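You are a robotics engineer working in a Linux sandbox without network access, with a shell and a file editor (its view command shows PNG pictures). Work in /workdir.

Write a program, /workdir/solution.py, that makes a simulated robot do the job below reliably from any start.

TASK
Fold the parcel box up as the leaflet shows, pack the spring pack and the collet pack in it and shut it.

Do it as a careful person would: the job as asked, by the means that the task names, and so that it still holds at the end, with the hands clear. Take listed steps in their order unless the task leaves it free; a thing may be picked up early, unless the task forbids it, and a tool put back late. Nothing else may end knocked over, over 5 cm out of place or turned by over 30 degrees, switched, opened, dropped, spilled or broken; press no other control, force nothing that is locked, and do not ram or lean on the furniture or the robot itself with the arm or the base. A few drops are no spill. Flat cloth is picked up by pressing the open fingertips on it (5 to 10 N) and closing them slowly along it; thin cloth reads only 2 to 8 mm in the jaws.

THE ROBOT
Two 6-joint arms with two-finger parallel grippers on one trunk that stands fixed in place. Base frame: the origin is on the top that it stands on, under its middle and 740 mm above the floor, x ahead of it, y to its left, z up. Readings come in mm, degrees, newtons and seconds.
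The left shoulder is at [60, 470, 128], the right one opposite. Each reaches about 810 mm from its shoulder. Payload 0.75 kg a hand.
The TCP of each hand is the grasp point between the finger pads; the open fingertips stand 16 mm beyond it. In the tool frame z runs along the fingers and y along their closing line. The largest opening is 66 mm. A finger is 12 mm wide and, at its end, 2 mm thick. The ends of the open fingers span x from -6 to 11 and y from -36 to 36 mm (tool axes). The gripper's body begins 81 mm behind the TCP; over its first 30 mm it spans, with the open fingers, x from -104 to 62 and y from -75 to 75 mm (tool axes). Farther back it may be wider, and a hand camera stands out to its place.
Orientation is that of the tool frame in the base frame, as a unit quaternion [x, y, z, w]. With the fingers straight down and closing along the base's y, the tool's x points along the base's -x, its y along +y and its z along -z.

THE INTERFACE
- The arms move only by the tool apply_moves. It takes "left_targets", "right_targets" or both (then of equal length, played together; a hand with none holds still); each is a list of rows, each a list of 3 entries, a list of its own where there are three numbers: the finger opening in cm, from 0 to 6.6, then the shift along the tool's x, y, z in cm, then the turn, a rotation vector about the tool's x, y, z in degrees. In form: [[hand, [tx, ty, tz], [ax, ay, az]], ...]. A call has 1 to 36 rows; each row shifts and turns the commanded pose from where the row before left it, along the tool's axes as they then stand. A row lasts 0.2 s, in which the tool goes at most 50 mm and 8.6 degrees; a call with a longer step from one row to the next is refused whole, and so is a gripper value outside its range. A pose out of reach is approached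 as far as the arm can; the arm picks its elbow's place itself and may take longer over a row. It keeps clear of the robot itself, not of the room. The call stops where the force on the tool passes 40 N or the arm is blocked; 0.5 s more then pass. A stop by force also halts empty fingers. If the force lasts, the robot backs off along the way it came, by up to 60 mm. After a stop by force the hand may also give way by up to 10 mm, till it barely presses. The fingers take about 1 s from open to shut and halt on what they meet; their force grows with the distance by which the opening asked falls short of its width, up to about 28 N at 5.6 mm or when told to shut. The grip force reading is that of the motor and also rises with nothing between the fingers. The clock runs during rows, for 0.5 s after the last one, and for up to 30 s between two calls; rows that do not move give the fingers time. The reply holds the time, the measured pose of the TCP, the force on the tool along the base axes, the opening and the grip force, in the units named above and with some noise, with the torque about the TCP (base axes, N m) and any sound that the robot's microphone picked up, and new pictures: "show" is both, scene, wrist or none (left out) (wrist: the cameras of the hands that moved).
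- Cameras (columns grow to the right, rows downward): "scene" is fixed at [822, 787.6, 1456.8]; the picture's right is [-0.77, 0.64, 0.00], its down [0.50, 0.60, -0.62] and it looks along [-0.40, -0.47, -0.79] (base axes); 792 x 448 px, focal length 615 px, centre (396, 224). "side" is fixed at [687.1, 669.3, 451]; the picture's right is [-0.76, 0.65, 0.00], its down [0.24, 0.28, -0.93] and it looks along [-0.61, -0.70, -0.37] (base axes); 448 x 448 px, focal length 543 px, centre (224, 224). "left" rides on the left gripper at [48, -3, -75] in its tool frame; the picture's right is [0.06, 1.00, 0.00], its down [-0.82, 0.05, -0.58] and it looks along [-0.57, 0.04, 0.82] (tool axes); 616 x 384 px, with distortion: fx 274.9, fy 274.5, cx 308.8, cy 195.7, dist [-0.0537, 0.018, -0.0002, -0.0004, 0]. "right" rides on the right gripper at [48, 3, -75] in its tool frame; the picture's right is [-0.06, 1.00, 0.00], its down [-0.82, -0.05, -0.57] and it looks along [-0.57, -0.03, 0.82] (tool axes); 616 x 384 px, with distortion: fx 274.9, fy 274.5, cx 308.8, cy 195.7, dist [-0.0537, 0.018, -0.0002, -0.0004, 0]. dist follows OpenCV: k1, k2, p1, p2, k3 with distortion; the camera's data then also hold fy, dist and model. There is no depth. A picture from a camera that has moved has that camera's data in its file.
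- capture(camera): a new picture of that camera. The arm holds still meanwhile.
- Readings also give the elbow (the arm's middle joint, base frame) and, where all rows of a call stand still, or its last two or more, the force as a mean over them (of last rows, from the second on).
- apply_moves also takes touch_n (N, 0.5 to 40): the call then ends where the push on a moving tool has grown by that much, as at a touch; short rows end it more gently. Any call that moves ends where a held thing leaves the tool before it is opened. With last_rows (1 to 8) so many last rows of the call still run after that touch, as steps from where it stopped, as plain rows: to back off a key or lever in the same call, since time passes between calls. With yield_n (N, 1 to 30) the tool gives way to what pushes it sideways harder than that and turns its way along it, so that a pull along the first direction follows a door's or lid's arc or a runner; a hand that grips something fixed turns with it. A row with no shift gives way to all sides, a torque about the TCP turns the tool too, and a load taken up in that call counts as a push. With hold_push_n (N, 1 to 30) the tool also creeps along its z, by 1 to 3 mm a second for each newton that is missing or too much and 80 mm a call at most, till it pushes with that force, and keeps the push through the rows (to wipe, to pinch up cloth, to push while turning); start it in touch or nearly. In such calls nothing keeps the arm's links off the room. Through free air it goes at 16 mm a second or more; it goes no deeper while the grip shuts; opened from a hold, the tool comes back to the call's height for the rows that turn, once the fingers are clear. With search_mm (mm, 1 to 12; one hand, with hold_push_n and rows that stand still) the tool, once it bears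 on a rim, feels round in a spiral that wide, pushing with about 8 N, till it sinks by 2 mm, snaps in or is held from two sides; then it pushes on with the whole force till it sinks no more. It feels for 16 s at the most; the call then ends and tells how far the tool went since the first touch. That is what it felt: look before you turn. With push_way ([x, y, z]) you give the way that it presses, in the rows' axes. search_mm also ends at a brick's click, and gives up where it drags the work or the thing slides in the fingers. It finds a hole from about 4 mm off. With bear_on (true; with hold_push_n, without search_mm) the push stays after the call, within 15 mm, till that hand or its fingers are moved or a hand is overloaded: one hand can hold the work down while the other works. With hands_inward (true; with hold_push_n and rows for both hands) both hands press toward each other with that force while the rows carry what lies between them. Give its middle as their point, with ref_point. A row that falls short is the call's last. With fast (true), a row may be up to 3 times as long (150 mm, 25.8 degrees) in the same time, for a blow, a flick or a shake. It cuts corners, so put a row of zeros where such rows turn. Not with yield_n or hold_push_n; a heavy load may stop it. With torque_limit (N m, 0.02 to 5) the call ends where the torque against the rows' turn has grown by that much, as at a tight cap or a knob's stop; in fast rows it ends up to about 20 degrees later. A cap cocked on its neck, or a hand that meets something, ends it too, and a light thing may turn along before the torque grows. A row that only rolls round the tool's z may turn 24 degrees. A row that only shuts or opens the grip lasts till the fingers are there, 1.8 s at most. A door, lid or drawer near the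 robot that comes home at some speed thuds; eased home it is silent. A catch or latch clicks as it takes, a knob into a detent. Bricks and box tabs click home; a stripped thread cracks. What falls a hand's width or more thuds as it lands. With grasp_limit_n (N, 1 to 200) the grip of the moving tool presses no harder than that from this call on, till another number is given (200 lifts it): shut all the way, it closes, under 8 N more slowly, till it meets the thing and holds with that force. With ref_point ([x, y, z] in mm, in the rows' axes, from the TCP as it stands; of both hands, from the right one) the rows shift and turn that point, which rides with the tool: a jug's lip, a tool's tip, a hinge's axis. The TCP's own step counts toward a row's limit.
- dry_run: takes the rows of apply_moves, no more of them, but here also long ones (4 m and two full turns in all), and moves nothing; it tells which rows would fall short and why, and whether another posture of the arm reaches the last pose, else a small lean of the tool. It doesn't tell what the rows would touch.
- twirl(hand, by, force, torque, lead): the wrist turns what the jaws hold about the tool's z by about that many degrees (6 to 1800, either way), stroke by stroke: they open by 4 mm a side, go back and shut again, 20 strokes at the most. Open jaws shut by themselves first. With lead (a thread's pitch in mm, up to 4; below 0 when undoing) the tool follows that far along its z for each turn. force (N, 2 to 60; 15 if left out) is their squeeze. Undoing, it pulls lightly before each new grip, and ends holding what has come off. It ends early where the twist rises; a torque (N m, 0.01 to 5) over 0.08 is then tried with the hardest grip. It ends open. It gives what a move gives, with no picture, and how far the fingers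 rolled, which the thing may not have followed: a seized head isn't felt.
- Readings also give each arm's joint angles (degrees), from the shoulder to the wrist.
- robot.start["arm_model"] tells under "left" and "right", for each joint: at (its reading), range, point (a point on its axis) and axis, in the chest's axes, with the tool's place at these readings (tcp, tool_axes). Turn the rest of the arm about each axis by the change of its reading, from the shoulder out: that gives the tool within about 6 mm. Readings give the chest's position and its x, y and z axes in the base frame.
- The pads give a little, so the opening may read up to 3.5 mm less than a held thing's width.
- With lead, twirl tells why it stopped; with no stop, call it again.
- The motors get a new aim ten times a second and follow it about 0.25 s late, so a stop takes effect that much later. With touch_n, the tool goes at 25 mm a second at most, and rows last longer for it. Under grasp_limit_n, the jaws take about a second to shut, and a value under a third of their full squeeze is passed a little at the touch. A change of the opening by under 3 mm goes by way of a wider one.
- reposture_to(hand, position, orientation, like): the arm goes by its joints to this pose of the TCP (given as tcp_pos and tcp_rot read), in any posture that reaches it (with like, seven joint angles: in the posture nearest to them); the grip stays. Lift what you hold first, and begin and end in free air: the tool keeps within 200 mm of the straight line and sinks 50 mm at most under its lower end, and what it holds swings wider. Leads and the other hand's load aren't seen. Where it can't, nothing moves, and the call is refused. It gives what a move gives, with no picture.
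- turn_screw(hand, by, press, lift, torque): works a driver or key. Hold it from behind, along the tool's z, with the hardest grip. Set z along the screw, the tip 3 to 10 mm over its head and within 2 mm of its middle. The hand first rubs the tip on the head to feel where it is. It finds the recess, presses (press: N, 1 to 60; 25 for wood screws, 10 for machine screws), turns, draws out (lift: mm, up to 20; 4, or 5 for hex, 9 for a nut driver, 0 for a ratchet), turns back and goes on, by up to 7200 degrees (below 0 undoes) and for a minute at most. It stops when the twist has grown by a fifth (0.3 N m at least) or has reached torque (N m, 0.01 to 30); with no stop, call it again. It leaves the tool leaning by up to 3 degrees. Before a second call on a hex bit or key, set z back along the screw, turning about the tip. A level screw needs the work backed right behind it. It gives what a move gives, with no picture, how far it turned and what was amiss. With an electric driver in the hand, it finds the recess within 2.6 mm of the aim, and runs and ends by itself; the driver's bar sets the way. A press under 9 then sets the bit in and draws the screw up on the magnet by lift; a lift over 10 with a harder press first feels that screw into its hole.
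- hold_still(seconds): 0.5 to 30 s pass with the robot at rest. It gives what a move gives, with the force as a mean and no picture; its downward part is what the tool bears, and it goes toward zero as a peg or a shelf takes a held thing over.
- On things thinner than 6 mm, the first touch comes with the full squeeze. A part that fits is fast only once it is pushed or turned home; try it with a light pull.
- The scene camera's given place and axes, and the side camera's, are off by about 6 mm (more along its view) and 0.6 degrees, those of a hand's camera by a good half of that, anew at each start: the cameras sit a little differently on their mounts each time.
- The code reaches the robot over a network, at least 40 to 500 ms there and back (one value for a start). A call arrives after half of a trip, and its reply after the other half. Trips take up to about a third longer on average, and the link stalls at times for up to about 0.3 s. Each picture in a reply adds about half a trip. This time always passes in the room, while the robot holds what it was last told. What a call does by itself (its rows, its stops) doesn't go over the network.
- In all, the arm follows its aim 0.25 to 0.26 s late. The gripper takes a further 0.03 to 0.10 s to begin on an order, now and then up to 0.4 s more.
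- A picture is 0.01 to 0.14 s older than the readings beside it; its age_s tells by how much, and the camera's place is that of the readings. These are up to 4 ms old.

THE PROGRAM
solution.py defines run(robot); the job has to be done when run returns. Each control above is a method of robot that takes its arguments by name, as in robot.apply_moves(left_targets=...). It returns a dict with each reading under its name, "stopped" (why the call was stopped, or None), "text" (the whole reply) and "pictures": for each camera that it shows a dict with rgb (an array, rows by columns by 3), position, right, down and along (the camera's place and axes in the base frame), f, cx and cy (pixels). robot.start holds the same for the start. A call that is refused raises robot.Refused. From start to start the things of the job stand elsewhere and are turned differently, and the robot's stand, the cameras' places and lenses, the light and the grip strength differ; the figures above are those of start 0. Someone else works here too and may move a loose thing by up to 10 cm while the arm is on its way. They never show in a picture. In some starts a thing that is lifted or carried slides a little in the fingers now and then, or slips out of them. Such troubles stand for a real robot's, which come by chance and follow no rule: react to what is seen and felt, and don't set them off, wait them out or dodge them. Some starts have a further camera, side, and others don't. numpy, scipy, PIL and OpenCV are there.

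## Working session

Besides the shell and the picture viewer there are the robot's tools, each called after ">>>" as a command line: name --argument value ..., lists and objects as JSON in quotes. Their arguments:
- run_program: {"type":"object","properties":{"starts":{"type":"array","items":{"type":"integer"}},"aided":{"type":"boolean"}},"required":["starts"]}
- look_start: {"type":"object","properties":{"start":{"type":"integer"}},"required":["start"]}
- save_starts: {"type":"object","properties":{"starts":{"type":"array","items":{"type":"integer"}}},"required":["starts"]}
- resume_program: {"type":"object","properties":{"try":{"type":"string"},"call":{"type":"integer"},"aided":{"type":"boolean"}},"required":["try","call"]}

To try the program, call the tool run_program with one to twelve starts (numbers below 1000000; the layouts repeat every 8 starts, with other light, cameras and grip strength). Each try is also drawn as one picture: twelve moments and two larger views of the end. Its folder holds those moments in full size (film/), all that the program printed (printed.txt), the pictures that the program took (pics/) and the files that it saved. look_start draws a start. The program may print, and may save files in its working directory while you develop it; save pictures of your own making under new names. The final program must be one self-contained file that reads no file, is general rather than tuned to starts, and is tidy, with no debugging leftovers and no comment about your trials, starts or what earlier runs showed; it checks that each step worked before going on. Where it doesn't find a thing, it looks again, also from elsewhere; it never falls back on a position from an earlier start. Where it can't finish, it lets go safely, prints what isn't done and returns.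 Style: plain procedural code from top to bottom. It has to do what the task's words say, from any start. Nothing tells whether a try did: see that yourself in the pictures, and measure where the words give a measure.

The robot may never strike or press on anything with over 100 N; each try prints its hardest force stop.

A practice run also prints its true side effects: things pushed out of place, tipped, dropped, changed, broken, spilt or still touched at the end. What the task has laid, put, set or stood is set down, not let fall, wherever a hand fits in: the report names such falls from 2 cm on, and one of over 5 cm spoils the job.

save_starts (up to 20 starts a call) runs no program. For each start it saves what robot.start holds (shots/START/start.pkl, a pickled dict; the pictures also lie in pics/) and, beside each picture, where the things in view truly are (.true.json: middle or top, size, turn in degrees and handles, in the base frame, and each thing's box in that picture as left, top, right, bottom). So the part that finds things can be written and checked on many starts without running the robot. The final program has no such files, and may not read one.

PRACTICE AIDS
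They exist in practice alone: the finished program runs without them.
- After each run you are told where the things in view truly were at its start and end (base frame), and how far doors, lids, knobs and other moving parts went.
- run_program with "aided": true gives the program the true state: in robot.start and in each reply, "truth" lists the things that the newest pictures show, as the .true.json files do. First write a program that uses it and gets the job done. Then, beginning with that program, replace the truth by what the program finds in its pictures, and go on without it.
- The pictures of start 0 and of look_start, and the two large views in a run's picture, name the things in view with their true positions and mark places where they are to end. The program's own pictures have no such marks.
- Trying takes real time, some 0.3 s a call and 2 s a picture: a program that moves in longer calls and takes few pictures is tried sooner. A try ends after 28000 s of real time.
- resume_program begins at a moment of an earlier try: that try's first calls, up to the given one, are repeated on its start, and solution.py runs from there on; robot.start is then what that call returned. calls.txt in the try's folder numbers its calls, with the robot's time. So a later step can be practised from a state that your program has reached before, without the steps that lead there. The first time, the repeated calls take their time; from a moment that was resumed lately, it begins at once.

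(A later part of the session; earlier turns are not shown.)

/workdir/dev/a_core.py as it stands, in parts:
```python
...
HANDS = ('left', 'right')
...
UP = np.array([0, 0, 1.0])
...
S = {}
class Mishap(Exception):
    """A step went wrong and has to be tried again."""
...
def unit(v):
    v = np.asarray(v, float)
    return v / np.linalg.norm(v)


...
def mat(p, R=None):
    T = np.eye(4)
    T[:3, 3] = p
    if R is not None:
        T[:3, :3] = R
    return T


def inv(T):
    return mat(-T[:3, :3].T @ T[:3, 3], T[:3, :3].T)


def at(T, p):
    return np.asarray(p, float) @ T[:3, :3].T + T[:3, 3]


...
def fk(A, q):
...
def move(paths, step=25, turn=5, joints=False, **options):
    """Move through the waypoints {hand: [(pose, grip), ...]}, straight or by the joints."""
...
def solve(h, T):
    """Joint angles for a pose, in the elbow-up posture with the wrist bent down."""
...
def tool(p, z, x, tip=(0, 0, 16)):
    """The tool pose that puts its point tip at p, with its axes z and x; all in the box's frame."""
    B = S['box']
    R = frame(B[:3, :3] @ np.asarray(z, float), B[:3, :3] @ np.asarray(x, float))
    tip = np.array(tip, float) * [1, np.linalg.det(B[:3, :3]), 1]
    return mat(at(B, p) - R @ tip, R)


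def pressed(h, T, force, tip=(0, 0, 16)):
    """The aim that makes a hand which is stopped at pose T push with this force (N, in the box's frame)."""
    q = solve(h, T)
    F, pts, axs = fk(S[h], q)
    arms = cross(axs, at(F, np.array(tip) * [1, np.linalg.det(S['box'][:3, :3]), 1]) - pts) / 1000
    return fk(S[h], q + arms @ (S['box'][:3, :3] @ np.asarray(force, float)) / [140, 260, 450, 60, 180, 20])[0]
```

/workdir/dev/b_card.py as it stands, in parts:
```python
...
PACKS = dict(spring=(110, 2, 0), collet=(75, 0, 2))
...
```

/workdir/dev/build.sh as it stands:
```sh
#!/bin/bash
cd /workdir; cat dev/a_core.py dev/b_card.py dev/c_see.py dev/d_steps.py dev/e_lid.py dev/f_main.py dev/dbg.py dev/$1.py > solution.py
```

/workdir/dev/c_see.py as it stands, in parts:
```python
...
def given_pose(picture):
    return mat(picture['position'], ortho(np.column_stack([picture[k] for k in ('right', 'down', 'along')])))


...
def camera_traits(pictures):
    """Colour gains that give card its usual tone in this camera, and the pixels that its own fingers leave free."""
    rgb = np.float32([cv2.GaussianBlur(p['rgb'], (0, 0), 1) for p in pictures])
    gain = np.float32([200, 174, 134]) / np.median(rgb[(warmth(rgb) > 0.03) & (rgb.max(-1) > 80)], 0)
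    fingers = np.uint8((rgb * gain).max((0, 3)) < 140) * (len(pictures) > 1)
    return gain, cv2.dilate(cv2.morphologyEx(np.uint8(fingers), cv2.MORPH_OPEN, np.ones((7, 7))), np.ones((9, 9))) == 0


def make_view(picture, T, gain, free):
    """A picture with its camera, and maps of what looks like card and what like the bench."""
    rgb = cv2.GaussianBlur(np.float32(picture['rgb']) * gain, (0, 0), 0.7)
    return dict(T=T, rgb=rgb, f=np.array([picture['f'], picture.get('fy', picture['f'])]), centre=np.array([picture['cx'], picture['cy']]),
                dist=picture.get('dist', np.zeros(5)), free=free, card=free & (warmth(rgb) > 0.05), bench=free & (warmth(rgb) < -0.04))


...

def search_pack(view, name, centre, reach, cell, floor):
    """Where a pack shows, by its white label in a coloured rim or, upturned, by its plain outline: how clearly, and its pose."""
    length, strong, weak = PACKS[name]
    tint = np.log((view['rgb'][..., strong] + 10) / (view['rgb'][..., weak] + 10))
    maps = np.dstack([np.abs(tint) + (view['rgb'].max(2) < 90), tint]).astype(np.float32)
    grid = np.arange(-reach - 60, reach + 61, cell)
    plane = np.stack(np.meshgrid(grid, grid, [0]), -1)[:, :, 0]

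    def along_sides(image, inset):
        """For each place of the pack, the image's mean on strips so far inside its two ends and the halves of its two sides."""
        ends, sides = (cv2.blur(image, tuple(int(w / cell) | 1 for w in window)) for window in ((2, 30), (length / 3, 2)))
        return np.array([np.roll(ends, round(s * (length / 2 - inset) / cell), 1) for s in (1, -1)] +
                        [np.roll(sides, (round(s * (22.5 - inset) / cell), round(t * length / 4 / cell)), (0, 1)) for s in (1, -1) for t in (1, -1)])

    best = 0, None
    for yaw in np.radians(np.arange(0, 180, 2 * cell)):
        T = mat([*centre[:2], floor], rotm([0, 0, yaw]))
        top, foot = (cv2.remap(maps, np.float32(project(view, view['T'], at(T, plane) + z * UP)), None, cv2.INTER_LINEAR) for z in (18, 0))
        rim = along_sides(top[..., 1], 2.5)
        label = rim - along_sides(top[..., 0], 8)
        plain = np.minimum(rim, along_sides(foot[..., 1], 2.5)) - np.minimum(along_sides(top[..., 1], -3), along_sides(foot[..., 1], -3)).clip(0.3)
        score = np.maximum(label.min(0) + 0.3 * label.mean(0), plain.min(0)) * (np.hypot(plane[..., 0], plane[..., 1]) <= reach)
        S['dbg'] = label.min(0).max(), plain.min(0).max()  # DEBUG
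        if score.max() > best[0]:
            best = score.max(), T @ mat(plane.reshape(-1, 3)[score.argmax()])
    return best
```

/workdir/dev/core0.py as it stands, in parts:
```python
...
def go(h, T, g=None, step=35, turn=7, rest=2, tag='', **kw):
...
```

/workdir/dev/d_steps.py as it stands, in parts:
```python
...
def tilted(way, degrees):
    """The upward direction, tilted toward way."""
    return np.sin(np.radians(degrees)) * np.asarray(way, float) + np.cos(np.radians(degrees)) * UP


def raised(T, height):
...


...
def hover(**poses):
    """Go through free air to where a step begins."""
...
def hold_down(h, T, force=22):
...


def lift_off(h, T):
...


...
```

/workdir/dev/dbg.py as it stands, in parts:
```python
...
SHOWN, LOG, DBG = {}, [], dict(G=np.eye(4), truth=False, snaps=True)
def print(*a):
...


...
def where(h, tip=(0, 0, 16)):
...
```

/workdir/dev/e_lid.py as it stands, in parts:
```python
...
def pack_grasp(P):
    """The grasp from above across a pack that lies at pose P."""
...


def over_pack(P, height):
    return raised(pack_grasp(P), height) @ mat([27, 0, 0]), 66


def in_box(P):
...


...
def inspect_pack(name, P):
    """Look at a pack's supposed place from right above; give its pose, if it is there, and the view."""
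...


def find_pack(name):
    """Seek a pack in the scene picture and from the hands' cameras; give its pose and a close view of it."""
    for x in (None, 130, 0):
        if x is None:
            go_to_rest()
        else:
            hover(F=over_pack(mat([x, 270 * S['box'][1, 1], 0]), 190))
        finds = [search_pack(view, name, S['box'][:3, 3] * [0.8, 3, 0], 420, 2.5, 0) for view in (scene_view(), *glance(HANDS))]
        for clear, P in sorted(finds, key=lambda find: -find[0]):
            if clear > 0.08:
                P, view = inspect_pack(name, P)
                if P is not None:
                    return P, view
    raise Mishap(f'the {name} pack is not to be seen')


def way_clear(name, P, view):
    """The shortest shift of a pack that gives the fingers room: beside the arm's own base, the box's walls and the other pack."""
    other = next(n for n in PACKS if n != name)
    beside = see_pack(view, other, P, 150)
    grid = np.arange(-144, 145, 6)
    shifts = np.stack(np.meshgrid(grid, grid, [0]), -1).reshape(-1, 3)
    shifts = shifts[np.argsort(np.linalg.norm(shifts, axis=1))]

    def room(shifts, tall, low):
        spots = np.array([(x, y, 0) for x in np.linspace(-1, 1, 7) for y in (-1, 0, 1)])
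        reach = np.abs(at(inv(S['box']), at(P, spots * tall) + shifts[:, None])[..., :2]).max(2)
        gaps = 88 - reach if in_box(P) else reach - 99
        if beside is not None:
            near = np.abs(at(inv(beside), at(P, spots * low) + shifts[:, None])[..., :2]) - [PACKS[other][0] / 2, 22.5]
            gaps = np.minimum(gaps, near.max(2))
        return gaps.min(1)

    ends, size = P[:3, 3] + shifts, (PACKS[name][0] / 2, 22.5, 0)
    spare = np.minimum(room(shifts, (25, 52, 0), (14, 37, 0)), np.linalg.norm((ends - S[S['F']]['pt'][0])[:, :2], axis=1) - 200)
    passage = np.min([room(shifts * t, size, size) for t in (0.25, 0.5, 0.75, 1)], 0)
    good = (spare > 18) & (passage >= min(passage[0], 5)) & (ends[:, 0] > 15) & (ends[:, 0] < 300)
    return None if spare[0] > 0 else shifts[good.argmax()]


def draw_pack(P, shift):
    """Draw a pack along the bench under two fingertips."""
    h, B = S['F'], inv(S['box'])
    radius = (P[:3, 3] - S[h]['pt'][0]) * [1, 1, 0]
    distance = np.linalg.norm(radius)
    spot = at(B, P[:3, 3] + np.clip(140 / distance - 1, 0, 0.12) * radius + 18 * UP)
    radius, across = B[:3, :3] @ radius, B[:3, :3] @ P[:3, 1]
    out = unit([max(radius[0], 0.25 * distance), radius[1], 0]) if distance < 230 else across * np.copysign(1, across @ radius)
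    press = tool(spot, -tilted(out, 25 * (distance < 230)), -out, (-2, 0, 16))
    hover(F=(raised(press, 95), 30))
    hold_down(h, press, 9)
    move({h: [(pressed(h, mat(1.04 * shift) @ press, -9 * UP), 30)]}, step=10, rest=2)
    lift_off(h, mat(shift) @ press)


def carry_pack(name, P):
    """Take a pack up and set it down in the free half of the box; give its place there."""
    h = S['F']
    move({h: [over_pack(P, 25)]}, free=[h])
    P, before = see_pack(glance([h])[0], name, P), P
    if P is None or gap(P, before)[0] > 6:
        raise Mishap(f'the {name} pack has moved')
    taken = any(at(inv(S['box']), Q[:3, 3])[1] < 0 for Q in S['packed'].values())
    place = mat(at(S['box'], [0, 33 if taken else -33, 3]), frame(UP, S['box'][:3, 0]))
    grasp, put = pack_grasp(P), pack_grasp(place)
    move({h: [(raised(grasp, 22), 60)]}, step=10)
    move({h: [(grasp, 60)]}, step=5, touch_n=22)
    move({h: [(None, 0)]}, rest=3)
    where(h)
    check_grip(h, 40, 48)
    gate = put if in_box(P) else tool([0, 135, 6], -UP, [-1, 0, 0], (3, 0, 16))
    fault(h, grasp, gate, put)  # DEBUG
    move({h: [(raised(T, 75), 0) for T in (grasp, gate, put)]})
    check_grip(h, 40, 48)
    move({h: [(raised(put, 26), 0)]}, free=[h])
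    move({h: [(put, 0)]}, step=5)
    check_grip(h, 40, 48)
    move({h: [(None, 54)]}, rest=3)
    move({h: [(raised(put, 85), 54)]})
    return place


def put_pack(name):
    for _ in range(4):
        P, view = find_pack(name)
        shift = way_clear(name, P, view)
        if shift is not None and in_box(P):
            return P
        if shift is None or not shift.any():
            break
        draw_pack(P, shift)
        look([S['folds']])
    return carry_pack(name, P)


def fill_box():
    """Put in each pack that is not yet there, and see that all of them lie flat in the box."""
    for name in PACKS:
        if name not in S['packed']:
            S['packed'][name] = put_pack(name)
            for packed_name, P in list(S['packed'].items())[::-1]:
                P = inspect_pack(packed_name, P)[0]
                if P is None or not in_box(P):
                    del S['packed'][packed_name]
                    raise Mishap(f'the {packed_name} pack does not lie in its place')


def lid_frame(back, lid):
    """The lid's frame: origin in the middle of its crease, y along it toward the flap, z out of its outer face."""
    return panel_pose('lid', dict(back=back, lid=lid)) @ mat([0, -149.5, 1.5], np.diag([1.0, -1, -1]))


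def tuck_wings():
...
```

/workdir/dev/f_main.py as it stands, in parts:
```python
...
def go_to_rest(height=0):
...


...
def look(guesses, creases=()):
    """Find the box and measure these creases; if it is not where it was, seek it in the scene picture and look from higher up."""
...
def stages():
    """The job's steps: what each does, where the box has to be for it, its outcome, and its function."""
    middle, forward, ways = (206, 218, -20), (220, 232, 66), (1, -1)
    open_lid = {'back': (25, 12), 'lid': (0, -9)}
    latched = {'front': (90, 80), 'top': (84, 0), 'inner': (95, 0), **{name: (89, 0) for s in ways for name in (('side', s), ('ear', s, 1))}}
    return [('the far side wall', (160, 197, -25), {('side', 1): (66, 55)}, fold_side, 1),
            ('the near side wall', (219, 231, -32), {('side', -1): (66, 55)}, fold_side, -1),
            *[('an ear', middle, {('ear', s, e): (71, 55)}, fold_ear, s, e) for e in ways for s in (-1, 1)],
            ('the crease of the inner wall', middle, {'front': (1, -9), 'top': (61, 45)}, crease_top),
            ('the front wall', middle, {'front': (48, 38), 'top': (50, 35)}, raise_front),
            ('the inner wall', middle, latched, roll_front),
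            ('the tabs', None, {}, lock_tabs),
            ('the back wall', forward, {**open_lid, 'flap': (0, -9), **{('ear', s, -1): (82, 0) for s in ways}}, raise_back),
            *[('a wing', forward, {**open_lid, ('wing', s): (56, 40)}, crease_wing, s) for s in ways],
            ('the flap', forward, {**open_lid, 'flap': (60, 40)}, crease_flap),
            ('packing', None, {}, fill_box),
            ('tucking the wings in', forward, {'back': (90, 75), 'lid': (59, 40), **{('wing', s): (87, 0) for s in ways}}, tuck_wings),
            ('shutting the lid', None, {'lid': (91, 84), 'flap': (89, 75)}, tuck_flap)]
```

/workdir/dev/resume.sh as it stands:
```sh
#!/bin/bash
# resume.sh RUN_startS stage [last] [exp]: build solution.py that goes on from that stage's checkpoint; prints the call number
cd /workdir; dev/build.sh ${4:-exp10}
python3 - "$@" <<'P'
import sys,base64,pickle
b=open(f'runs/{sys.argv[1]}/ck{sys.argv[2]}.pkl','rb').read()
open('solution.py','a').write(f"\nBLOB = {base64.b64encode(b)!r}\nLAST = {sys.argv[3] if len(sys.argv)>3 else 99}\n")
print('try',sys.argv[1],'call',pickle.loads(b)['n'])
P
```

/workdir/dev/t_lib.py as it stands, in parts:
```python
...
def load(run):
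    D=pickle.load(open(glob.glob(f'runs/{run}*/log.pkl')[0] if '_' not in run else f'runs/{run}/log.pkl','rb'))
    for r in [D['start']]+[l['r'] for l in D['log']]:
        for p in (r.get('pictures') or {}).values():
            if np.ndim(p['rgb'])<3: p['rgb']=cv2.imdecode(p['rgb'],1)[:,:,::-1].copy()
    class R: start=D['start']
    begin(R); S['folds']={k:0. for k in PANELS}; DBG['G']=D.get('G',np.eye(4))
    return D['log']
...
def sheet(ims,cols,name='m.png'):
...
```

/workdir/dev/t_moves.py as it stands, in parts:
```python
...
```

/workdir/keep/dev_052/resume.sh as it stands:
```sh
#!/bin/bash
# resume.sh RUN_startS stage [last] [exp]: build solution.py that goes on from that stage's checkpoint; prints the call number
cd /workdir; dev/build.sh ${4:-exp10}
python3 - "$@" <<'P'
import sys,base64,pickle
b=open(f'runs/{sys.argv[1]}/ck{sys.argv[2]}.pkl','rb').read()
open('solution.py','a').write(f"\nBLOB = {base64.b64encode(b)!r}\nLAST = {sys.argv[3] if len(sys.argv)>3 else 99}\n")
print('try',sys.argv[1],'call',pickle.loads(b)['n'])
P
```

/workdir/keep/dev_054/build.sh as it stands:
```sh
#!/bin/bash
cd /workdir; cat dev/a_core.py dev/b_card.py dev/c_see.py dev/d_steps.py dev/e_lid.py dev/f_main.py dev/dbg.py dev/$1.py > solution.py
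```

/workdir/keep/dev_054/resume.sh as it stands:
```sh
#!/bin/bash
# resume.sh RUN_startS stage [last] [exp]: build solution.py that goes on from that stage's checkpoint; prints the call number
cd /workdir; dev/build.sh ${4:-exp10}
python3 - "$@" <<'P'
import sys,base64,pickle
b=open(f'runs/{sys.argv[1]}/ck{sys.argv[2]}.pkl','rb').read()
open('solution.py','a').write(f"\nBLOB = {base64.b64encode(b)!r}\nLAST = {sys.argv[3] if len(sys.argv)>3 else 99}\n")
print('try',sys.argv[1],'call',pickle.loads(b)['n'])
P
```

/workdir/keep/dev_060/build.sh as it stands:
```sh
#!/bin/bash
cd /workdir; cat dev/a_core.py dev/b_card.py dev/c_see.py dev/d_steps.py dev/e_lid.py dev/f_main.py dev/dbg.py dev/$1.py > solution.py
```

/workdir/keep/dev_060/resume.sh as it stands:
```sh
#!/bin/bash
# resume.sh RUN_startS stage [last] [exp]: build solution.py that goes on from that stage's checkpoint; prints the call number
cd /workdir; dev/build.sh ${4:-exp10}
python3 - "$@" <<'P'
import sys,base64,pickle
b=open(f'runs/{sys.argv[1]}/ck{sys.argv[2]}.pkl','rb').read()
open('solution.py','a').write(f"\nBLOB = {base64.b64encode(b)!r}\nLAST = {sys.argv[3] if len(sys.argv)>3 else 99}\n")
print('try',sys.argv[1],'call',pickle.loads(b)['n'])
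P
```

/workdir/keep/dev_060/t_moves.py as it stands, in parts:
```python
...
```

```bash
cd /workdir; python3 dev/t_moves.py 52 | cut -c1-260; python3 - <<'P'
import numpy as np
rng=np.random.default_rng(0)
PK={0:((79,306,-155),(217,252,161)),1:((13,286,165),(231,302,-177)),2:((42,240,-176),(198,307,-153)),3:((67,313,-155),(200,322,-144)),4:((49,296,148),(267,272,178)),5:((4,331,149),(189,345,-164)),6:((-2,275,139),(223,327,151)),7:((270,292,15),(34,340,-22))}
tot=[]
for k,v in PK.items():
    row=[]
    for (x,y,a),L in zip(v,(55,37.5)):
        n=20000; th=rng.uniform(0,2*np.pi,n); d=rng.uniform(50,100,n)
        c=x+1j*y+d*np.exp(1j*th)-(60+470j)
        e=np.exp(1j*np.radians(a))
        far=np.max([abs(c+e*(s*(L-5)+1j*t*17.5)) for s in(1,-1) for t in (1,-1)],0)
        row+=[(abs(c)<104).mean(),(far<120).mean(),(far<110).mean(),(far<100).mean()]
    tot.append(row); print(k,np.round(row,2))
print(np.mean(tot,0).round(3))
P
```

```text
052_start31 | col [  34. -340.]->[  58. -242.] t833-836
053_start32 | spr [ 79. 306.]->[ 93. 248.] t788-790
053_start33 | spr [ 13. 286.]->[ 20. 252.] t798-800
053_start37 | spr [  4. 331.]->[ 27. 242.] t806-809 | col [189. 345.]->[222. 311.] t860-863
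054_start43 | spr [ 67. 313.]->[ 83. 249.] t729-731 | col [200. 322.]->[216. 304.] t779-781
054_start44 | spr [ 49. 296.]->[ 59. 250.] t736-738
055_start100 | spr [ 49. 296.]->[ 77. 248.] t60-62
055_start101 | spr [  4. 331.]->[ 59. 227.] t65-69 | col [189. 345.]->[237. 325.] t114-115 | col [237. 325.]->[256. 303.] t117-119
055_start102 | spr [ -2. 275.]->[ 71. 318.] t56-58 | spr [ 71. 318.]->[109. 246.] t97-100
055_start103 | col [  35. -340.]->[  28. -413.] t96-98 | col [  28. -413.]->[  26. -438.] t98-100
055_start104 | spr [ 79. 306.]->[ 88. 248.] t64-66
055_start105 | spr [ 13. 286.]->[ 35. 245.] t59-61
055_start107 | spr [ 67. 313.]->[ 73. 244.] t72-75 | col [200. 322.]->[218. 303.] t132-134
055_start108 | spr [ 49. 296.]->[ 77. 249.] t60-62
055_start109 | spr [  4. 331.]->[ 58. 226.] t60-64 | col [189. 345.]->[222. 311.] t108-110
055_start110 | spr [ -2. 275.]->[ 50. 304.] t54-56 | spr [ 50. 303.]->[ 83. 243.] t93-96
055_start111 | col [  35. -340.]->[  64. -243.] t91-95
056_start43 | spr [ 67. 313.]->[ 67. 254.] t729-732 | spr [109. 198.]->[109. 198.] t760-762 | spr [109. 198.]->[ 80. 197.] t803-805 | col [200. 322.]->[215. 311.] t912-913
057_start43 | spr [ 67. 313.]->[ 68. 254.] t732-735
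058_start43 | spr [ 67. 313.]->[ 67. 254.] t731-733 | spr [237. 174.]->[237. 214.] t765-766 | spr [237. 213.]->[236. 236.] t807-809
059_start48 | spr [ 79. 306.]->[102. 258.] t789-791
059_start49 | spr [ 13. 286.]->[ 23. 257.] t791-793
059_start51 | spr [ 67. 313.]->[ 65. 252.] t790-793 | col [200. 322.]->[217. 310.] t866-868
059_start52 | spr [ 49. 296.]->[ 51. 258.] t931-933
059_start53 | spr [  4. 331.]->[ 47. 393.] t801-803 | spr [ 47. 393.]->[ 52. 400.] t803-804
059_start55 | col [  34. -340.]->[  35. -257.] t794-797
0 [0.12 0.03 0.01 0.   0.   0.   0.   0.  ]
1 [0.02 0.   0.   0.   0.   0.   0.   0.  ]
2 [0. 0. 0. 0. 0. 0. 0. 0.]
3 [0.16 0.05 0.02 0.   0.   0.   0.   0.  ]
4 [0.08 0.   0.   0.   0.   0.   0.   0.  ]
5 [0.21 0.08 0.04 0.01 0.06 0.01 0.   0.  ]
6 [0. 0. 0. 0. 0. 0. 0. 0.]
7 [0.   0.   0.   0.   0.28 0.21 0.16 0.1 ]
[0.074 0.019 0.008 0.002 0.043 0.027 0.02  0.013]
```

```bash
cd /workdir; ls -l --time-style=full-iso runs/060_start56/solution.py runs/060_start56/film.png runs/060_start57/film.png | cut -c30-; dev/build.sh exp10; python3 - <<'P'
import sys; sys.path.insert(0,'dev')
from t_lib import *
ims=[]
for run,a,b in (('059_start53',311,330),('055_start103',0,999)):
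    L=load(run); n=0
    for i,l in list(enumerate(L))[a:b]:
        th={t['name'][:-5]:t for t in l['r'].get('truth') or [] if t['name'].endswith('pack')}
        if run[:3]=='055' and not ('collet' in th and th['collet']['centre'][1]<-430): continue
        for c,p in l['r']['pictures'].items():
            if c==('right' if run[:3]=='059' else 'left') or n>=6 : continue
            if c=='scene' and n>0 and run[:3]=='059': continue
            im=p['rgb'][:,:,::-1]; im=im if c=='scene' else im[::-1,::-1]
            im=cv2.resize(im,(462,288),interpolation=cv2.INTER_AREA).copy(); cv2.putText(im,f'{run[-3:]} {i} {c}',(4,16),0,.6,(0,0,255),2); ims.append(im); n+=1
sheet(ims,3)
P
```

```text
271 1970-01-01 00:00:00.000000000 +0000 runs/060_start56/film.png
472 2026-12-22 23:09:07.180421456 +0000 runs/060_start56/solution.py
183 1970-01-01 00:00:00.000000000 +0000 runs/060_start57/film.png
```

View /workdir/m.png

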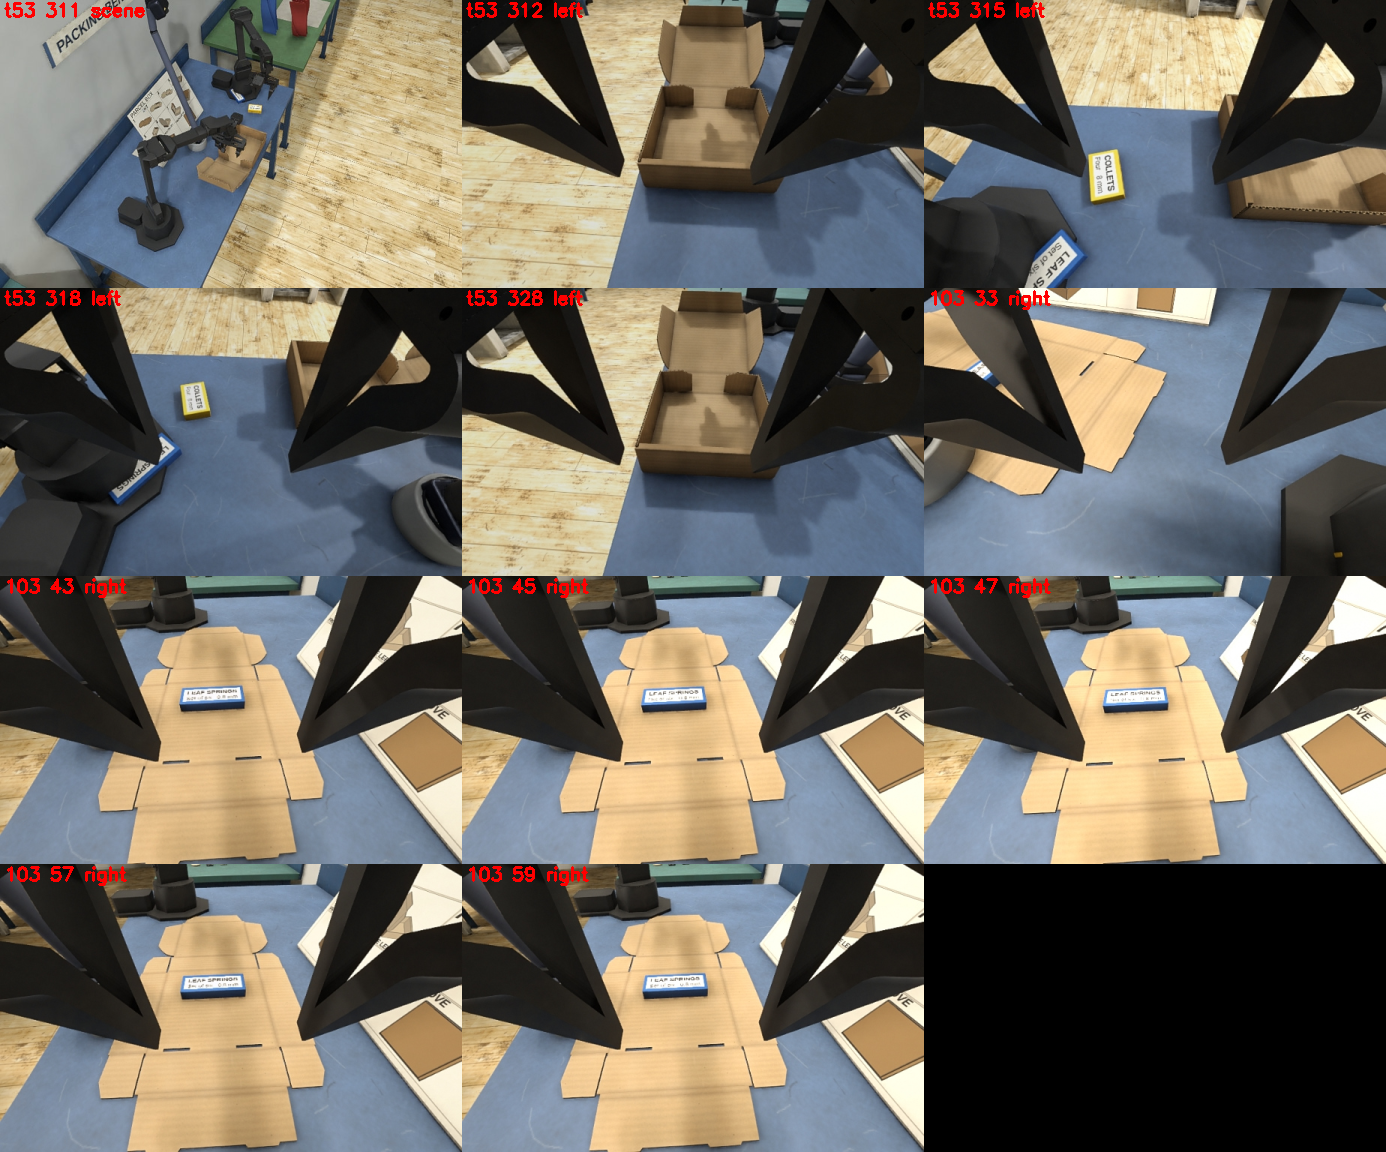

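```bash
cd /workdir; cat > dev/t_hook.py <<'P'
"""Quasi-static test: a paddle sweeps round the base and pushes a pack's protruding end."""
import numpy as np
rng=np.random.default_rng(1)
def corners(c,a,L): return c+np.exp(1j*a)*np.array([L+22.5j,L-22.5j,-L-22.5j,-L+22.5j])
def push(c,a,L,path,mu):
    rho2=(L*L+22.5**2)/3*0.85
    for p0,p1 in zip(path,path[1:]):
        u=p1/abs(p1); e=np.exp(1j*a); cont=[]
        q=(p1-c)/e
        dx,dy=L-abs(q.real),22.5-abs(q.imag)
        if dx>0 and dy>0:
            n=-np.sign(q.real)*e if dx<dy else -1j*np.sign(q.imag)*e
            cont.append((min(dx,dy),p1,n))
        t=1j*u*np.sign(((p1-p0)/(1j*u)).real)
        for k in corners(c,a,L):
            r=((k-p1)/u).real; s=((k-p1)/t).real
            if 0.5<r<22 and -2<s<0: cont.append((-s,k,t))
        if not cont: continue
        d,p,n=max(cont,key=lambda x:x[0]); r=p-c; v=p1-p0
        v=v+n*(d-(v/n).real)
        w=np.array([-r.imag,r.real]); M=np.eye(2)+np.outer(w,w)/rho2
        f=np.linalg.solve(M,[v.real,v.imag]); f=complex(*f)/n
        if f.real<=0 or abs(f.imag)>mu*f.real:
            g=(1+1j*mu*np.sign(f.imag))*n; m=complex(*(M@[g.real,g.imag]))
            if (m/n).real<=0.05: continue
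            f=g*d/(m/n).real
        else: f=f*n
        c+=f; a+=(w@[f.real,f.imag])/rho2
    return c,a
cases=[]
while len(cases)<150:
    L=rng.choice([55,55,37.5]); d=rng.uniform(50,125); a=np.pi/2+rng.uniform(-1,1)*np.radians(60); c=d+0j
    far=abs(corners(c,a,L)).max()
    if 108<far<145: cases.append((c,a,L,far))
for mu in (0.5,1.2):
  for sweep,spiral in ((20,0),(35,0),(50,0),(70,0),(35,15),(50,15),(50,30)):
    res=[]
    for c,a,L,far in cases:
        K=corners(c,a,L); k=K[abs(K).argmax()]; s=-np.sign(np.angle(k))
        th=np.arange(-30,sweep,0.25); path=(103+spiral*np.clip(th/sweep,0,1))*np.exp(1j*(np.angle(k)+s*np.radians(th)))
        c2,a2=push(c,a,L,path,mu); res.append((far,abs(corners(c2,a2,L)).max(),abs(c2)))
    res=np.array(res)
    print(mu,sweep,spiral,*[f'| far{lo}: gain {np.percentile((res[:,1]-res[:,0])[m],[10,50]).round()} d {np.percentile(res[m,2],[10,50]).round()}' for lo,hi in((108,116),(116,130),(130,145)) for m in [(res[:,0]>lo)&(res[:,0]<hi)]])
P
python3 dev/t_hook.py
```

```text
0.5 20 0 | far108: gain [-7. -2.] d [47. 61.] | far116: gain [-7.  0.] d [59. 75.] | far130: gain [-2.  6.] d [ 78. 102.]
0.5 35 0 | far108: gain [-9. -5.] d [44. 59.] | far116: gain [-10.   0.] d [56. 75.] | far130: gain [-4. 12.] d [ 76. 108.]
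0.5 50 0 | far108: gain [-10.  -7.] d [44. 56.] | far116: gain [-13.   0.] d [53. 75.] | far130: gain [-8. 17.] d [ 74. 116.]
0.5 70 0 | far108: gain [-10.  -7.] d [44. 52.] | far116: gain [-14.   0.] d [50. 75.] | far130: gain [-10.  26.] d [ 70. 127.]
0.5 35 15 | far108: gain [-4.  1.] d [50. 64.] | far116: gain [-3.  5.] d [61. 75.] | far130: gain [ 3. 11.] d [ 80. 102.]
0.5 50 15 | far108: gain [-4.  0.] d [49. 61.] | far116: gain [-6.  4.] d [59. 73.] | far130: gain [ 1. 14.] d [ 79. 105.]
0.5 50 30 | far108: gain [-3.  1.] d [51. 65.] | far116: gain [-2.  8.] d [63. 77.] | far130: gain [ 1. 14.] d [ 86. 103.]
1.2 20 0 | far108: gain [-4. -2.] d [49. 61.] | far116: gain [-7.  0.] d [56. 75.] | far130: gain [-9.  2.] d [71. 98.]
1.2 35 0 | far108: gain [-7. -4.] d [47. 59.] | far116: gain [-11.   0.] d [53. 75.] | far130: gain [-13.   5.] d [ 67. 103.]
1.2 50 0 | far108: gain [-10.  -5.] d [45. 56.] | far116: gain [-13.   0.] d [50. 75.] | far130: gain [-18.   7.] d [ 64. 109.]
1.2 70 0 | far108: gain [-10.  -7.] d [45. 52.] | far116: gain [-16.   0.] d [47. 75.] | far130: gain [-20.  12.] d [ 61. 121.]
1.2 35 15 | far108: gain [-2.  4.] d [52. 65.] | far116: gain [-2.  9.] d [63. 78.] | far130: gain [-5.  7.] d [76. 98.]
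1.2 50 15 | far108: gain [-2.  2.] d [51. 63.] | far116: gain [-3.  7.] d [62. 75.] | far130: gain [-9.  6.] d [74. 98.]
1.2 50 30 | far108: gain [-1.  5.] d [53. 67.] | far116: gain [ 1. 12.] d [65. 80.] | far130: gain [ 0. 10.] d [84. 99.]
```

```bash
cd /workdir; python3 - <<'P'
s=open('dev/c_see.py').read()
s=s.replace('''def search_pack(view, name, centre, reach, cell, floor):
    """Where a pack shows, by its white label in a coloured rim or, upturned, by its plain outline: how clearly, and its pose."""
''','''def from_base(points):
    """The level way from the front hand's shoulder to these points."""
    return (points - S[S['F']]['pt'][0]) * [1, 1, 0]


def search_pack(view, name, centre, reach, cell, floor):
    """Where a pack shows, by its white label in a coloured rim or, upturned, by its plain outline: how clearly, and its pose.

    Up to half of its rim may be hidden by the arm's base."""
''')
s=s.replace('''        label = rim - along_sides(top[..., 0], 8)
''','''        hidden = along_sides(np.float32(np.linalg.norm(from_base(at(T, plane)), axis=-1) < 72), 8) > 0.25
        label = np.where(hidden, 0.4 * (hidden.sum(0) < 4), rim - along_sides(top[..., 0], 8))
''')
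open('dev/c_see.py','w').write(s)

s=open('dev/e_lid.py').read()
s=s.replace('''def over_pack(P, height):
    return raised(pack_grasp(P), height) @ mat([27, 0, 0]), 66
''','''def at_base(P):
    return np.linalg.norm(from_base(P[:3, 3])) < 122


def leaning_out(spot, lean):
    """The pose that puts the fingertips on this spot, leaning away from the arm's own base."""
    B = inv(S['box'])
    out = B[:3, :3] @ unit(from_base(spot))
    out = unit([max(out[0], 0.25), out[1], 0])
    return tool(at(B, spot), -tilted(out, lean), -out, (-2, 0, 16))


def over_pack(P, height):
    if at_base(P):
        return leaning_out(P[:3, 3] - from_base(P[:3, 3]) + 135 * unit(from_base(P[:3, 3])) + height * UP, 35), 66
    return raised(pack_grasp(P), height) @ mat([27, 0, 0]), 66
''')
s=s.replace('''    for x in (None, 130, 0):
        if x is None:
            go_to_rest()
        else:
            hover(F=over_pack(mat([x, 270 * S['box'][1, 1], 0]), 190))
''','''    for spot in (None, (130, 270, 190), (0, 270, 190), (50, 380, 120), (120, 400, 120)):
        if spot is None:
            go_to_rest()
        else:
            hover(F=over_pack(mat([spot[0], spot[1] * S['box'][1, 1], 0]), spot[2]))
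''')
s=s.replace("np.linalg.norm((ends - S[S['F']]['pt'][0])[:, :2], axis=1) - 200)","np.linalg.norm(from_base(ends), axis=1) - 200)")
old=s[s.index("def draw_pack("):s.index("def carry_pack(")]
new='''def draw_pack(P, shift):
    """Draw a pack along the bench under two fingertips."""
    h, B, radius = S['F'], inv(S['box']), from_base(P[:3, 3])
    distance = np.linalg.norm(radius)
    spot = P[:3, 3] + np.clip(140 / distance - 1, 0, 0.12) * radius + 18 * UP
    across = B[:3, :3] @ P[:3, 1] * np.copysign(1, P[:3, 1] @ radius)
    press = leaning_out(spot, 25) if distance < 230 else tool(at(B, spot), -UP, -across, (-2, 0, 16))
    hover(F=(raised(press, 95), 30))
    hold_down(h, press, 9)
    move({h: [(pressed(h, mat(1.04 * shift) @ press, -9 * UP), 30)]}, step=10, rest=2)
    lift_off(h, mat(shift) @ press)


def draw_from_base(name, P):
    """Draw a pack away from the arm's own base by the corner that sticks out, pressing as far in as the arm lets the fingertips go."""
    def distance(p):
        return np.linalg.norm(from_base(p))

    h, middle = S['F'], P[:3, 3] + 18 * UP
    corner = max((at(P, [x * (PACKS[name][0] / 2 - 3), y * 19.5, 18]) for x in (1, -1) for y in (1, -1)), key=distance)
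    for spot in np.linspace(middle, corner, 40):
        press = leaning_out(spot, 35)
        if distance(at(fk(S[h], solve(h, press) - S[h]['off'])[0], [0, 0, 16])) > np.clip(distance(corner) - 12, 112, 122):
            break
    else:
        raise Mishap(f"the {name} pack lies out of reach, under the arm's base")
    shift = 60 * unit(from_base(spot))
    print('   corner', distance(corner), distance(spot), spot)  # DEBUG
    hover(F=(press @ mat([0, 0, -90]), 0))
    move({h: [(press @ mat([0, 0, -14]), 0)]}, free=[h])
    move({h: [(press, 0), (pressed(h, press, -5 * UP), 0)]}, step=4, rest=2)
    where(h, (-2, 0, 16))
    move({h: [(pressed(h, mat(shift) @ press, -5 * UP), 0)]}, step=5, rest=2)
    where(h, (-2, 0, 16))
    lift_off(h, mat(shift) @ press)


'''
s=s.replace(old,new)
old=s[s.index("def put_pack("):s.index("def lid_frame(")]
new='''def put_pack(name):
    """Make room for the fingers round a pack and carry it into the box; give its place there."""
    for _ in range(5):
        P, view = find_pack(name)
        shift = way_clear(name, P, view)
        if shift is None and in_box(P):
            return P
        if at_base(P):
            draw_from_base(name, P)
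        elif shift is None or not shift.any():
            return carry_pack(name, P)
        else:
            draw_pack(P, shift)
        look([S['folds']])
    raise Mishap(f'the {name} pack does not come clear')


def fill_box(*names):
    """Put in each of these packs that is not yet there, and see that all of them lie flat in the box."""
    for name in names:
        if name not in S['packed']:
            S['packed'][name] = put_pack(name)
    for name in names[::-1]:
        P = inspect_pack(name, S['packed'].pop(name))[0]
        if P is None or not in_box(P):
            raise Mishap(f'the {name} pack does not lie in its place')
        S['packed'][name] = P


'''
print(old)
s=s.replace(old,new)
open('dev/e_lid.py','w').write(s)
s=open('dev/f_main.py').read()
s=s.replace("""            ('packing', None, {}, fill_box),
""","""            ('packing the spring pack', None, {}, fill_box, 'spring'),
            ('packing the collet pack', None, {}, fill_box, 'spring', 'collet'),
""")
open('dev/f_main.py','w').write(s)
P
```

```text
def put_pack(name):
    for _ in range(4):
        P, view = find_pack(name)
        shift = way_clear(name, P, view)
        if shift is not None and in_box(P):
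            return P
        if shift is None or not shift.any():
            break
        draw_pack(P, shift)
        look([S['folds']])
    return carry_pack(name, P)


def fill_box():
    """Put in each pack that is not yet there, and see that all of them lie flat in the box."""
    for name in PACKS:
        if name not in S['packed']:
            S['packed'][name] = put_pack(name)
            for packed_name, P in list(S['packed'].items())[::-1]:
                P = inspect_pack(packed_name, P)[0]
                if P is None or not in_box(P):
                    del S['packed'][packed_name]
                    raise Mishap(f'the {packed_name} pack does not lie in its place')
```

```bash
cd /workdir; python3 - <<'P'
s=open('dev/e_lid.py').read()
s=s.replace("""        if shift is None and in_box(P):
            return P
""","""        if shift is not None and in_box(P):
            return P
""")
open('dev/e_lid.py','w').write(s)
P
dev/build.sh exp10; cat > dev/t_pack.py <<'P'
"""t_pack.py run [first last]: search both packs in each logged view, with the errors."""
import sys; sys.path.insert(0,'dev')
from t_lib import *
run=sys.argv[1]; L=load(run); a,b=(int(x) for x in sys.argv[2:4])
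S['F'],S['K']=HANDS if L[-1]['box'][1,1]>0 else HANDS[::-1]
tr={h:(L[-1][h]['gain'],np.ones((384,616),bool)) for h in HANDS}
for i,l in list(enumerate(L))[a:b]:
    for c,p in l['r']['pictures'].items():
        if c==S['K']: continue
        v=make_view(p,given_pose(p),*camera_traits([p])) if c=='scene' else make_view(p,l[c]['cam'],*tr[c])
        th={t['name'][:-5]:t for t in l['r']['truth'] if t['name'].endswith('pack')}; out=[]
        for n in PACKS:
            t=time.time()
            close=l['tag'].startswith('pack') and c!='scene' and n in th
            tp=at(DBG['G'],th[n]['centre']) if n in th else np.zeros(3)
            sc,P=search_pack(v,n,*((tp+[5,5,0],60,1.25,tp[2]-9) if close else (l['box'][:3,3]*[.8,3,0],420,2.5,0)))
            out.append(f"{n[0]} {sc:.2f} {None if P is None else (P[:2,3]-tp[:2]).round() if np.linalg.norm(P[:2,3]-tp[:2])<40 else 'far'+str(P[:2,3].round())} {time.time()-t:.1f}s")
        print(i,c,l['tag'],*out)
P
python3 dev/t_pack.py 059_start53 298 346; grep -n "search_pack\|def \|PACKS" dev/mock.py | head -30
```

```text
299 scene  s 0.28 [15. 14.] 1.4s c 0.12 [19. 10.] 1.4s
300 left  s 0.06 far[ 36. 396.] 1.5s c 0.06 far[294. -65.] 1.6s
302 left pack collet s 0.83 [-0.  1.] 0.7s c 0.43 [-1.  0.] 0.7s
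309 left look s 0.06 [-11.  -1.] 1.4s c 0.08 far[294. -65.] 1.7s
311 scene  s 0.34 [28. 16.] 1.5s c 0.12 [19.  9.] 1.5s
312 left  s 0.06 [-11.  -0.] 1.6s c 0.07 far[294. -59.] 1.6s
314 scene  s 0.33 [28. 16.] 1.5s c 0.12 [19.  9.] 1.5s
315 left  s 0.57 [4. 3.] 1.5s c 0.63 [-2.  0.] 1.6s
317 scene  s 0.34 [28. 16.] 1.4s c 0.12 [19.  9.] 1.4s
318 left  s 0.58 [1. 1.] 1.3s c 0.40 [-2.  0.] 1.3s
328 left look s 0.06 [-11.  -0.] 1.3s c 0.07 far[154. -62.] 1.4s
330 scene  s 0.36 [28. 14.] 1.4s c 0.12 [19. 10.] 1.4s
331 left  s 0.06 [-8. -1.] 1.5s c 0.06 far[ 36. 394.] 1.6s
333 scene  s 0.34 [28. 14.] 1.4s c 0.12 [19. 10.] 1.4s
334 left  s 0.57 [4. 2.] 1.4s c 0.64 [ 1. -0.] 1.4s
345 left look s 0.06 [-8. -1.] 1.5s c 0.06 far[ 36. 394.] 1.5s
8:def boxpts(x0,x1,y0,y1,z0,z1,d=7):
12:def fingers(g):
18:def cardpts(name):
28:    def __init__(s,n,pose=None):
30:    def apply_moves(s,**k): return s.r
31:    def hold_still(s,**k): return s.r
38:def play(tracks,rest=1,free=(),tag='',**o):
40:    def put(k,d,lim=12):
75:def survey():
80:def pack_at(name):
81:    x,y,a=(eval(os.environ['PACKS']) if 'PACKS' in os.environ else PK[int(sys.argv[1])%8])[name!='spring']
83:def find_pack(name):
89:def draw_pack(P,shift):
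91:def carry_pack(name,P):
99:    def sec(*a):
101:    def quick(tracks,**o):
```

```bash
cd /workdir; dev/resume.sh 059_start53 14 15
```

```text
try 059_start53 call 298
```

>>> resume_program --try "059_start53" --call 298 --aided true

```text
start 53: the program ran to its end; ended at 919 s after 55 calls; force stops 0; side effects: none; picture: runs/062_start53/film.png
truly, at the start (base frame, mm): parcel box middle [212.0, 14.0, 2.0], turned -169.0 degrees; spring pack middle [4.0, 331.0, 9.0], turned 149.0 degrees; parcel box inside top [212.0, 12.0, 3.0], turned -169.0 degrees; collet pack middle [189.0, 345.0, 9.0], turned -164.0 degrees; parcel box lid flap middle [280.0, -334.0, 2.0], turned to 0.0 degrees (shut 90.0, open 0.0); parcel box left lid wing middle [364.0, -206.0, 2.0], turned to 0.0 degrees (shut 90.0, open 0.0); parcel box lid middle [258.0, -223.0, 2.0], turned to 0.0 degrees (shut 90.0, open 0.0); parcel box right lid wing middle [153.0, -247.0, 2.0], turned to 0.0 degrees (shut 90.0, open 0.0); parcel box left front ear middle [304.0, 157.0, 2.0], turned to -0.0 degrees (shut 90.0, open 0.0); parcel box left back ear middle [351.0, -84.0, 2.0], turned to 0.0 degrees (shut 90.0, open 0.0); parcel box inner wall middle [177.0, 193.0, 2.0], turned to -0.0 degrees (shut 90.0, open 0.0); parcel box back wall middle [235.0, -107.0, 2.0], turned to -0.0 degrees (shut 90.0, open 0.0)
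truly, at the end (base frame, mm): parcel box middle [231.0, 66.0, 2.0], turned 180.0 degrees; spring pack middle [233.0, 33.0, 12.0], turned 180.0 degrees; parcel box inside top [231.0, 65.0, 3.0], turned 180.0 degrees; collet pack middle [189.0, 345.0, 9.0], turned -164.0 degrees; parcel box lid middle [230.0, -162.0, 61.0], turned to 0.6 degrees (shut 90.0, open 0.0); parcel box left lid wing middle [329.0, -159.0, 78.0], turned to 55.5 degrees (shut 90.0, open 0.0); parcel box lid flap middle [229.0, -247.0, 121.0], turned to 60.3 degrees (shut 90.0, open 0.0); parcel box right lid wing middle [131.0, -157.0, 78.0], turned to 55.8 degrees (shut 90.0, open 0.0); parcel box wall top middle [232.0, 160.0, 55.0], turned to 83.8 degrees (shut 90.0, open 0.0); parcel box front wall middle [232.0, 163.0, 28.0], turned to 89.5 degrees (shut 90.0, open 0.0); parcel box left back ear middle [294.0, -32.0, 29.0], turned to 81.3 degrees (shut 90.0, open 0.0); parcel box back wall middle [230.0, -55.0, 12.0], turned to 23.9 degrees (shut 90.0, open 0.0); parcel box inner wall middle [232.0, 156.0, 29.0], turned to 95.4 degrees (shut 90.0, open 0.0); parcel box left front ear middle [294.0, 159.0, 29.0], turned to 89.9 degrees (shut 90.0, open 0.0); parcel box right back ear middle [167.0, -31.0, 29.0], turned to 81.3 degrees (shut 90.0, open 0.0); parcel box right front ear middle [169.0, 160.0, 29.0], turned to 89.8 degrees (shut 90.0, open 0.0)
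truly, parts that move: parcel box lid flap turns from 90 (shut) to 0 (open) degrees: 0 at the start, -11.7 to 119 on the way, 60.3 at the end; parcel box left lid wing turns from 90 (shut) to 0 (open) degrees: 0 at the start, -0.2 to 108.2 on the way, 55.5 at the end; parcel box lid turns from 90 (shut) to 0 (open) degrees: 0 at the start, -1.5 to 15.5 on the way, 0.6 at the end; parcel box right lid wing turns from 90 (shut) to 0 (open) degrees: 0 at the start, 0 to 108.8 on the way, 55.8 at the end; parcel box left front ear turns from 90 (shut) to 0 (open) degrees: -0 at the start, -1.2 to 139 on the way, 89.9 at the end; parcel box left back ear turns from 90 (shut) to 0 (open) degrees: 0 at the start, -1.4 to 139.4 on the way, 81.3 at the end; parcel box inner wall turns from 90 (shut) to 0 (open) degrees: -0 at the start, -0 to 100.2 on the way, 95.4 at the end; parcel box back wall turns from 90 (shut) to 0 (open) degrees: -0 at the start, -0.4 to 84.8 on the way, 23.9 at the end
DONE
```

```bash
cd /workdir; cut -c1-220 runs/062_start53/story.txt | head -70
```

```text
-- 14 packing the spring pack 298
  [5] spring clear 0.80 [ -1.5 328.4   0. ] 150 (array([ -1.5, 328.2,   9. ]), 149.0, 0)
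  [5] collet clear 0.06 [-14.7 477.1   0. ] 32 (array([183.5, 342.4,   9. ]), -164.0, 0)
[12] t=814 look q0.55 [225.9  64. ] err[-0.2  0.2 -0.2] moved[ 0.2 -0.1  0.1] | back=24 e++=90 e+-=81 e-+=90 e--=81 flap=60 front=90 inner=95 top=84 w+=56 w-=56
  [17] spring clear 0.64 [ 47.4 397.6   0. ] 142 (array([ 46.4, 397.3,   9. ]), 143.0, 0)
  [17] collet clear 0.06 [-15.3 481.8   0. ] 15 (array([183.5, 342.4,   9. ]), -164.0, 0)
   corner 120.12117709409956 108.50312335550316 [ 70.  361.4  18. ]
      l at[-158.2  294.2   17.9] off[-0.3 -2.   0.6] F[ 1.6 -1.9  8.5] g0.1
      l at[-152.6  237.3   18. ] off[-1.   0.6  1.1] F[0.  8.8 6.4] g0.1
[24] t=844 look q0.55 [226.1  63.8] err[ 0.   0.1 -0.1] moved[ 0.2 -0.2  0.2] |
  [29] spring clear 1.13 [ 51.2 340.8   0. ] 142 (array([ 52.5, 340.3,   9. ]), 142.0, 0)
  [29] collet clear 0.06 [-15.3 473.1   0. ] 15 (array([183.5, 342.4,   9. ]), -164.0, 0)
[36] t=872 look q0.55 [226.   63.9] err[-0.   0.1 -0.2] moved[-0.  -0.1  0.1] |
  [41] spring clear 0.90 [ 51.4 251.3   0. ] 142 (array([ 51.6, 250.3,   9. ]), 142.0, 0)
  [41] collet clear 0.06 [ 44.5 400.6   0. ] 50 (array([183.5, 342.4,   9. ]), -164.0, 0)
  [43] spring clear 0.87 [ 50.4 252.1   0. ] 142 (array([ 51.6, 250.3,   9. ]), 142.0, 0)
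      l at[-175.   185.3    2.2] off[-0.5  0.2 -0.8] F[ 0.  -0.8  9.7] g44.3
  [53] spring clear 1.06 [227.1  30.9   3. ] 0 (array([227.8,  30.4,  12. ]), 180.0, 0)
[55] t=919 look q0.55 [225.6  64. ] err[-0.4  0.2 -0.1] moved[ 0.  -0.1  0.2] |
DONE
```

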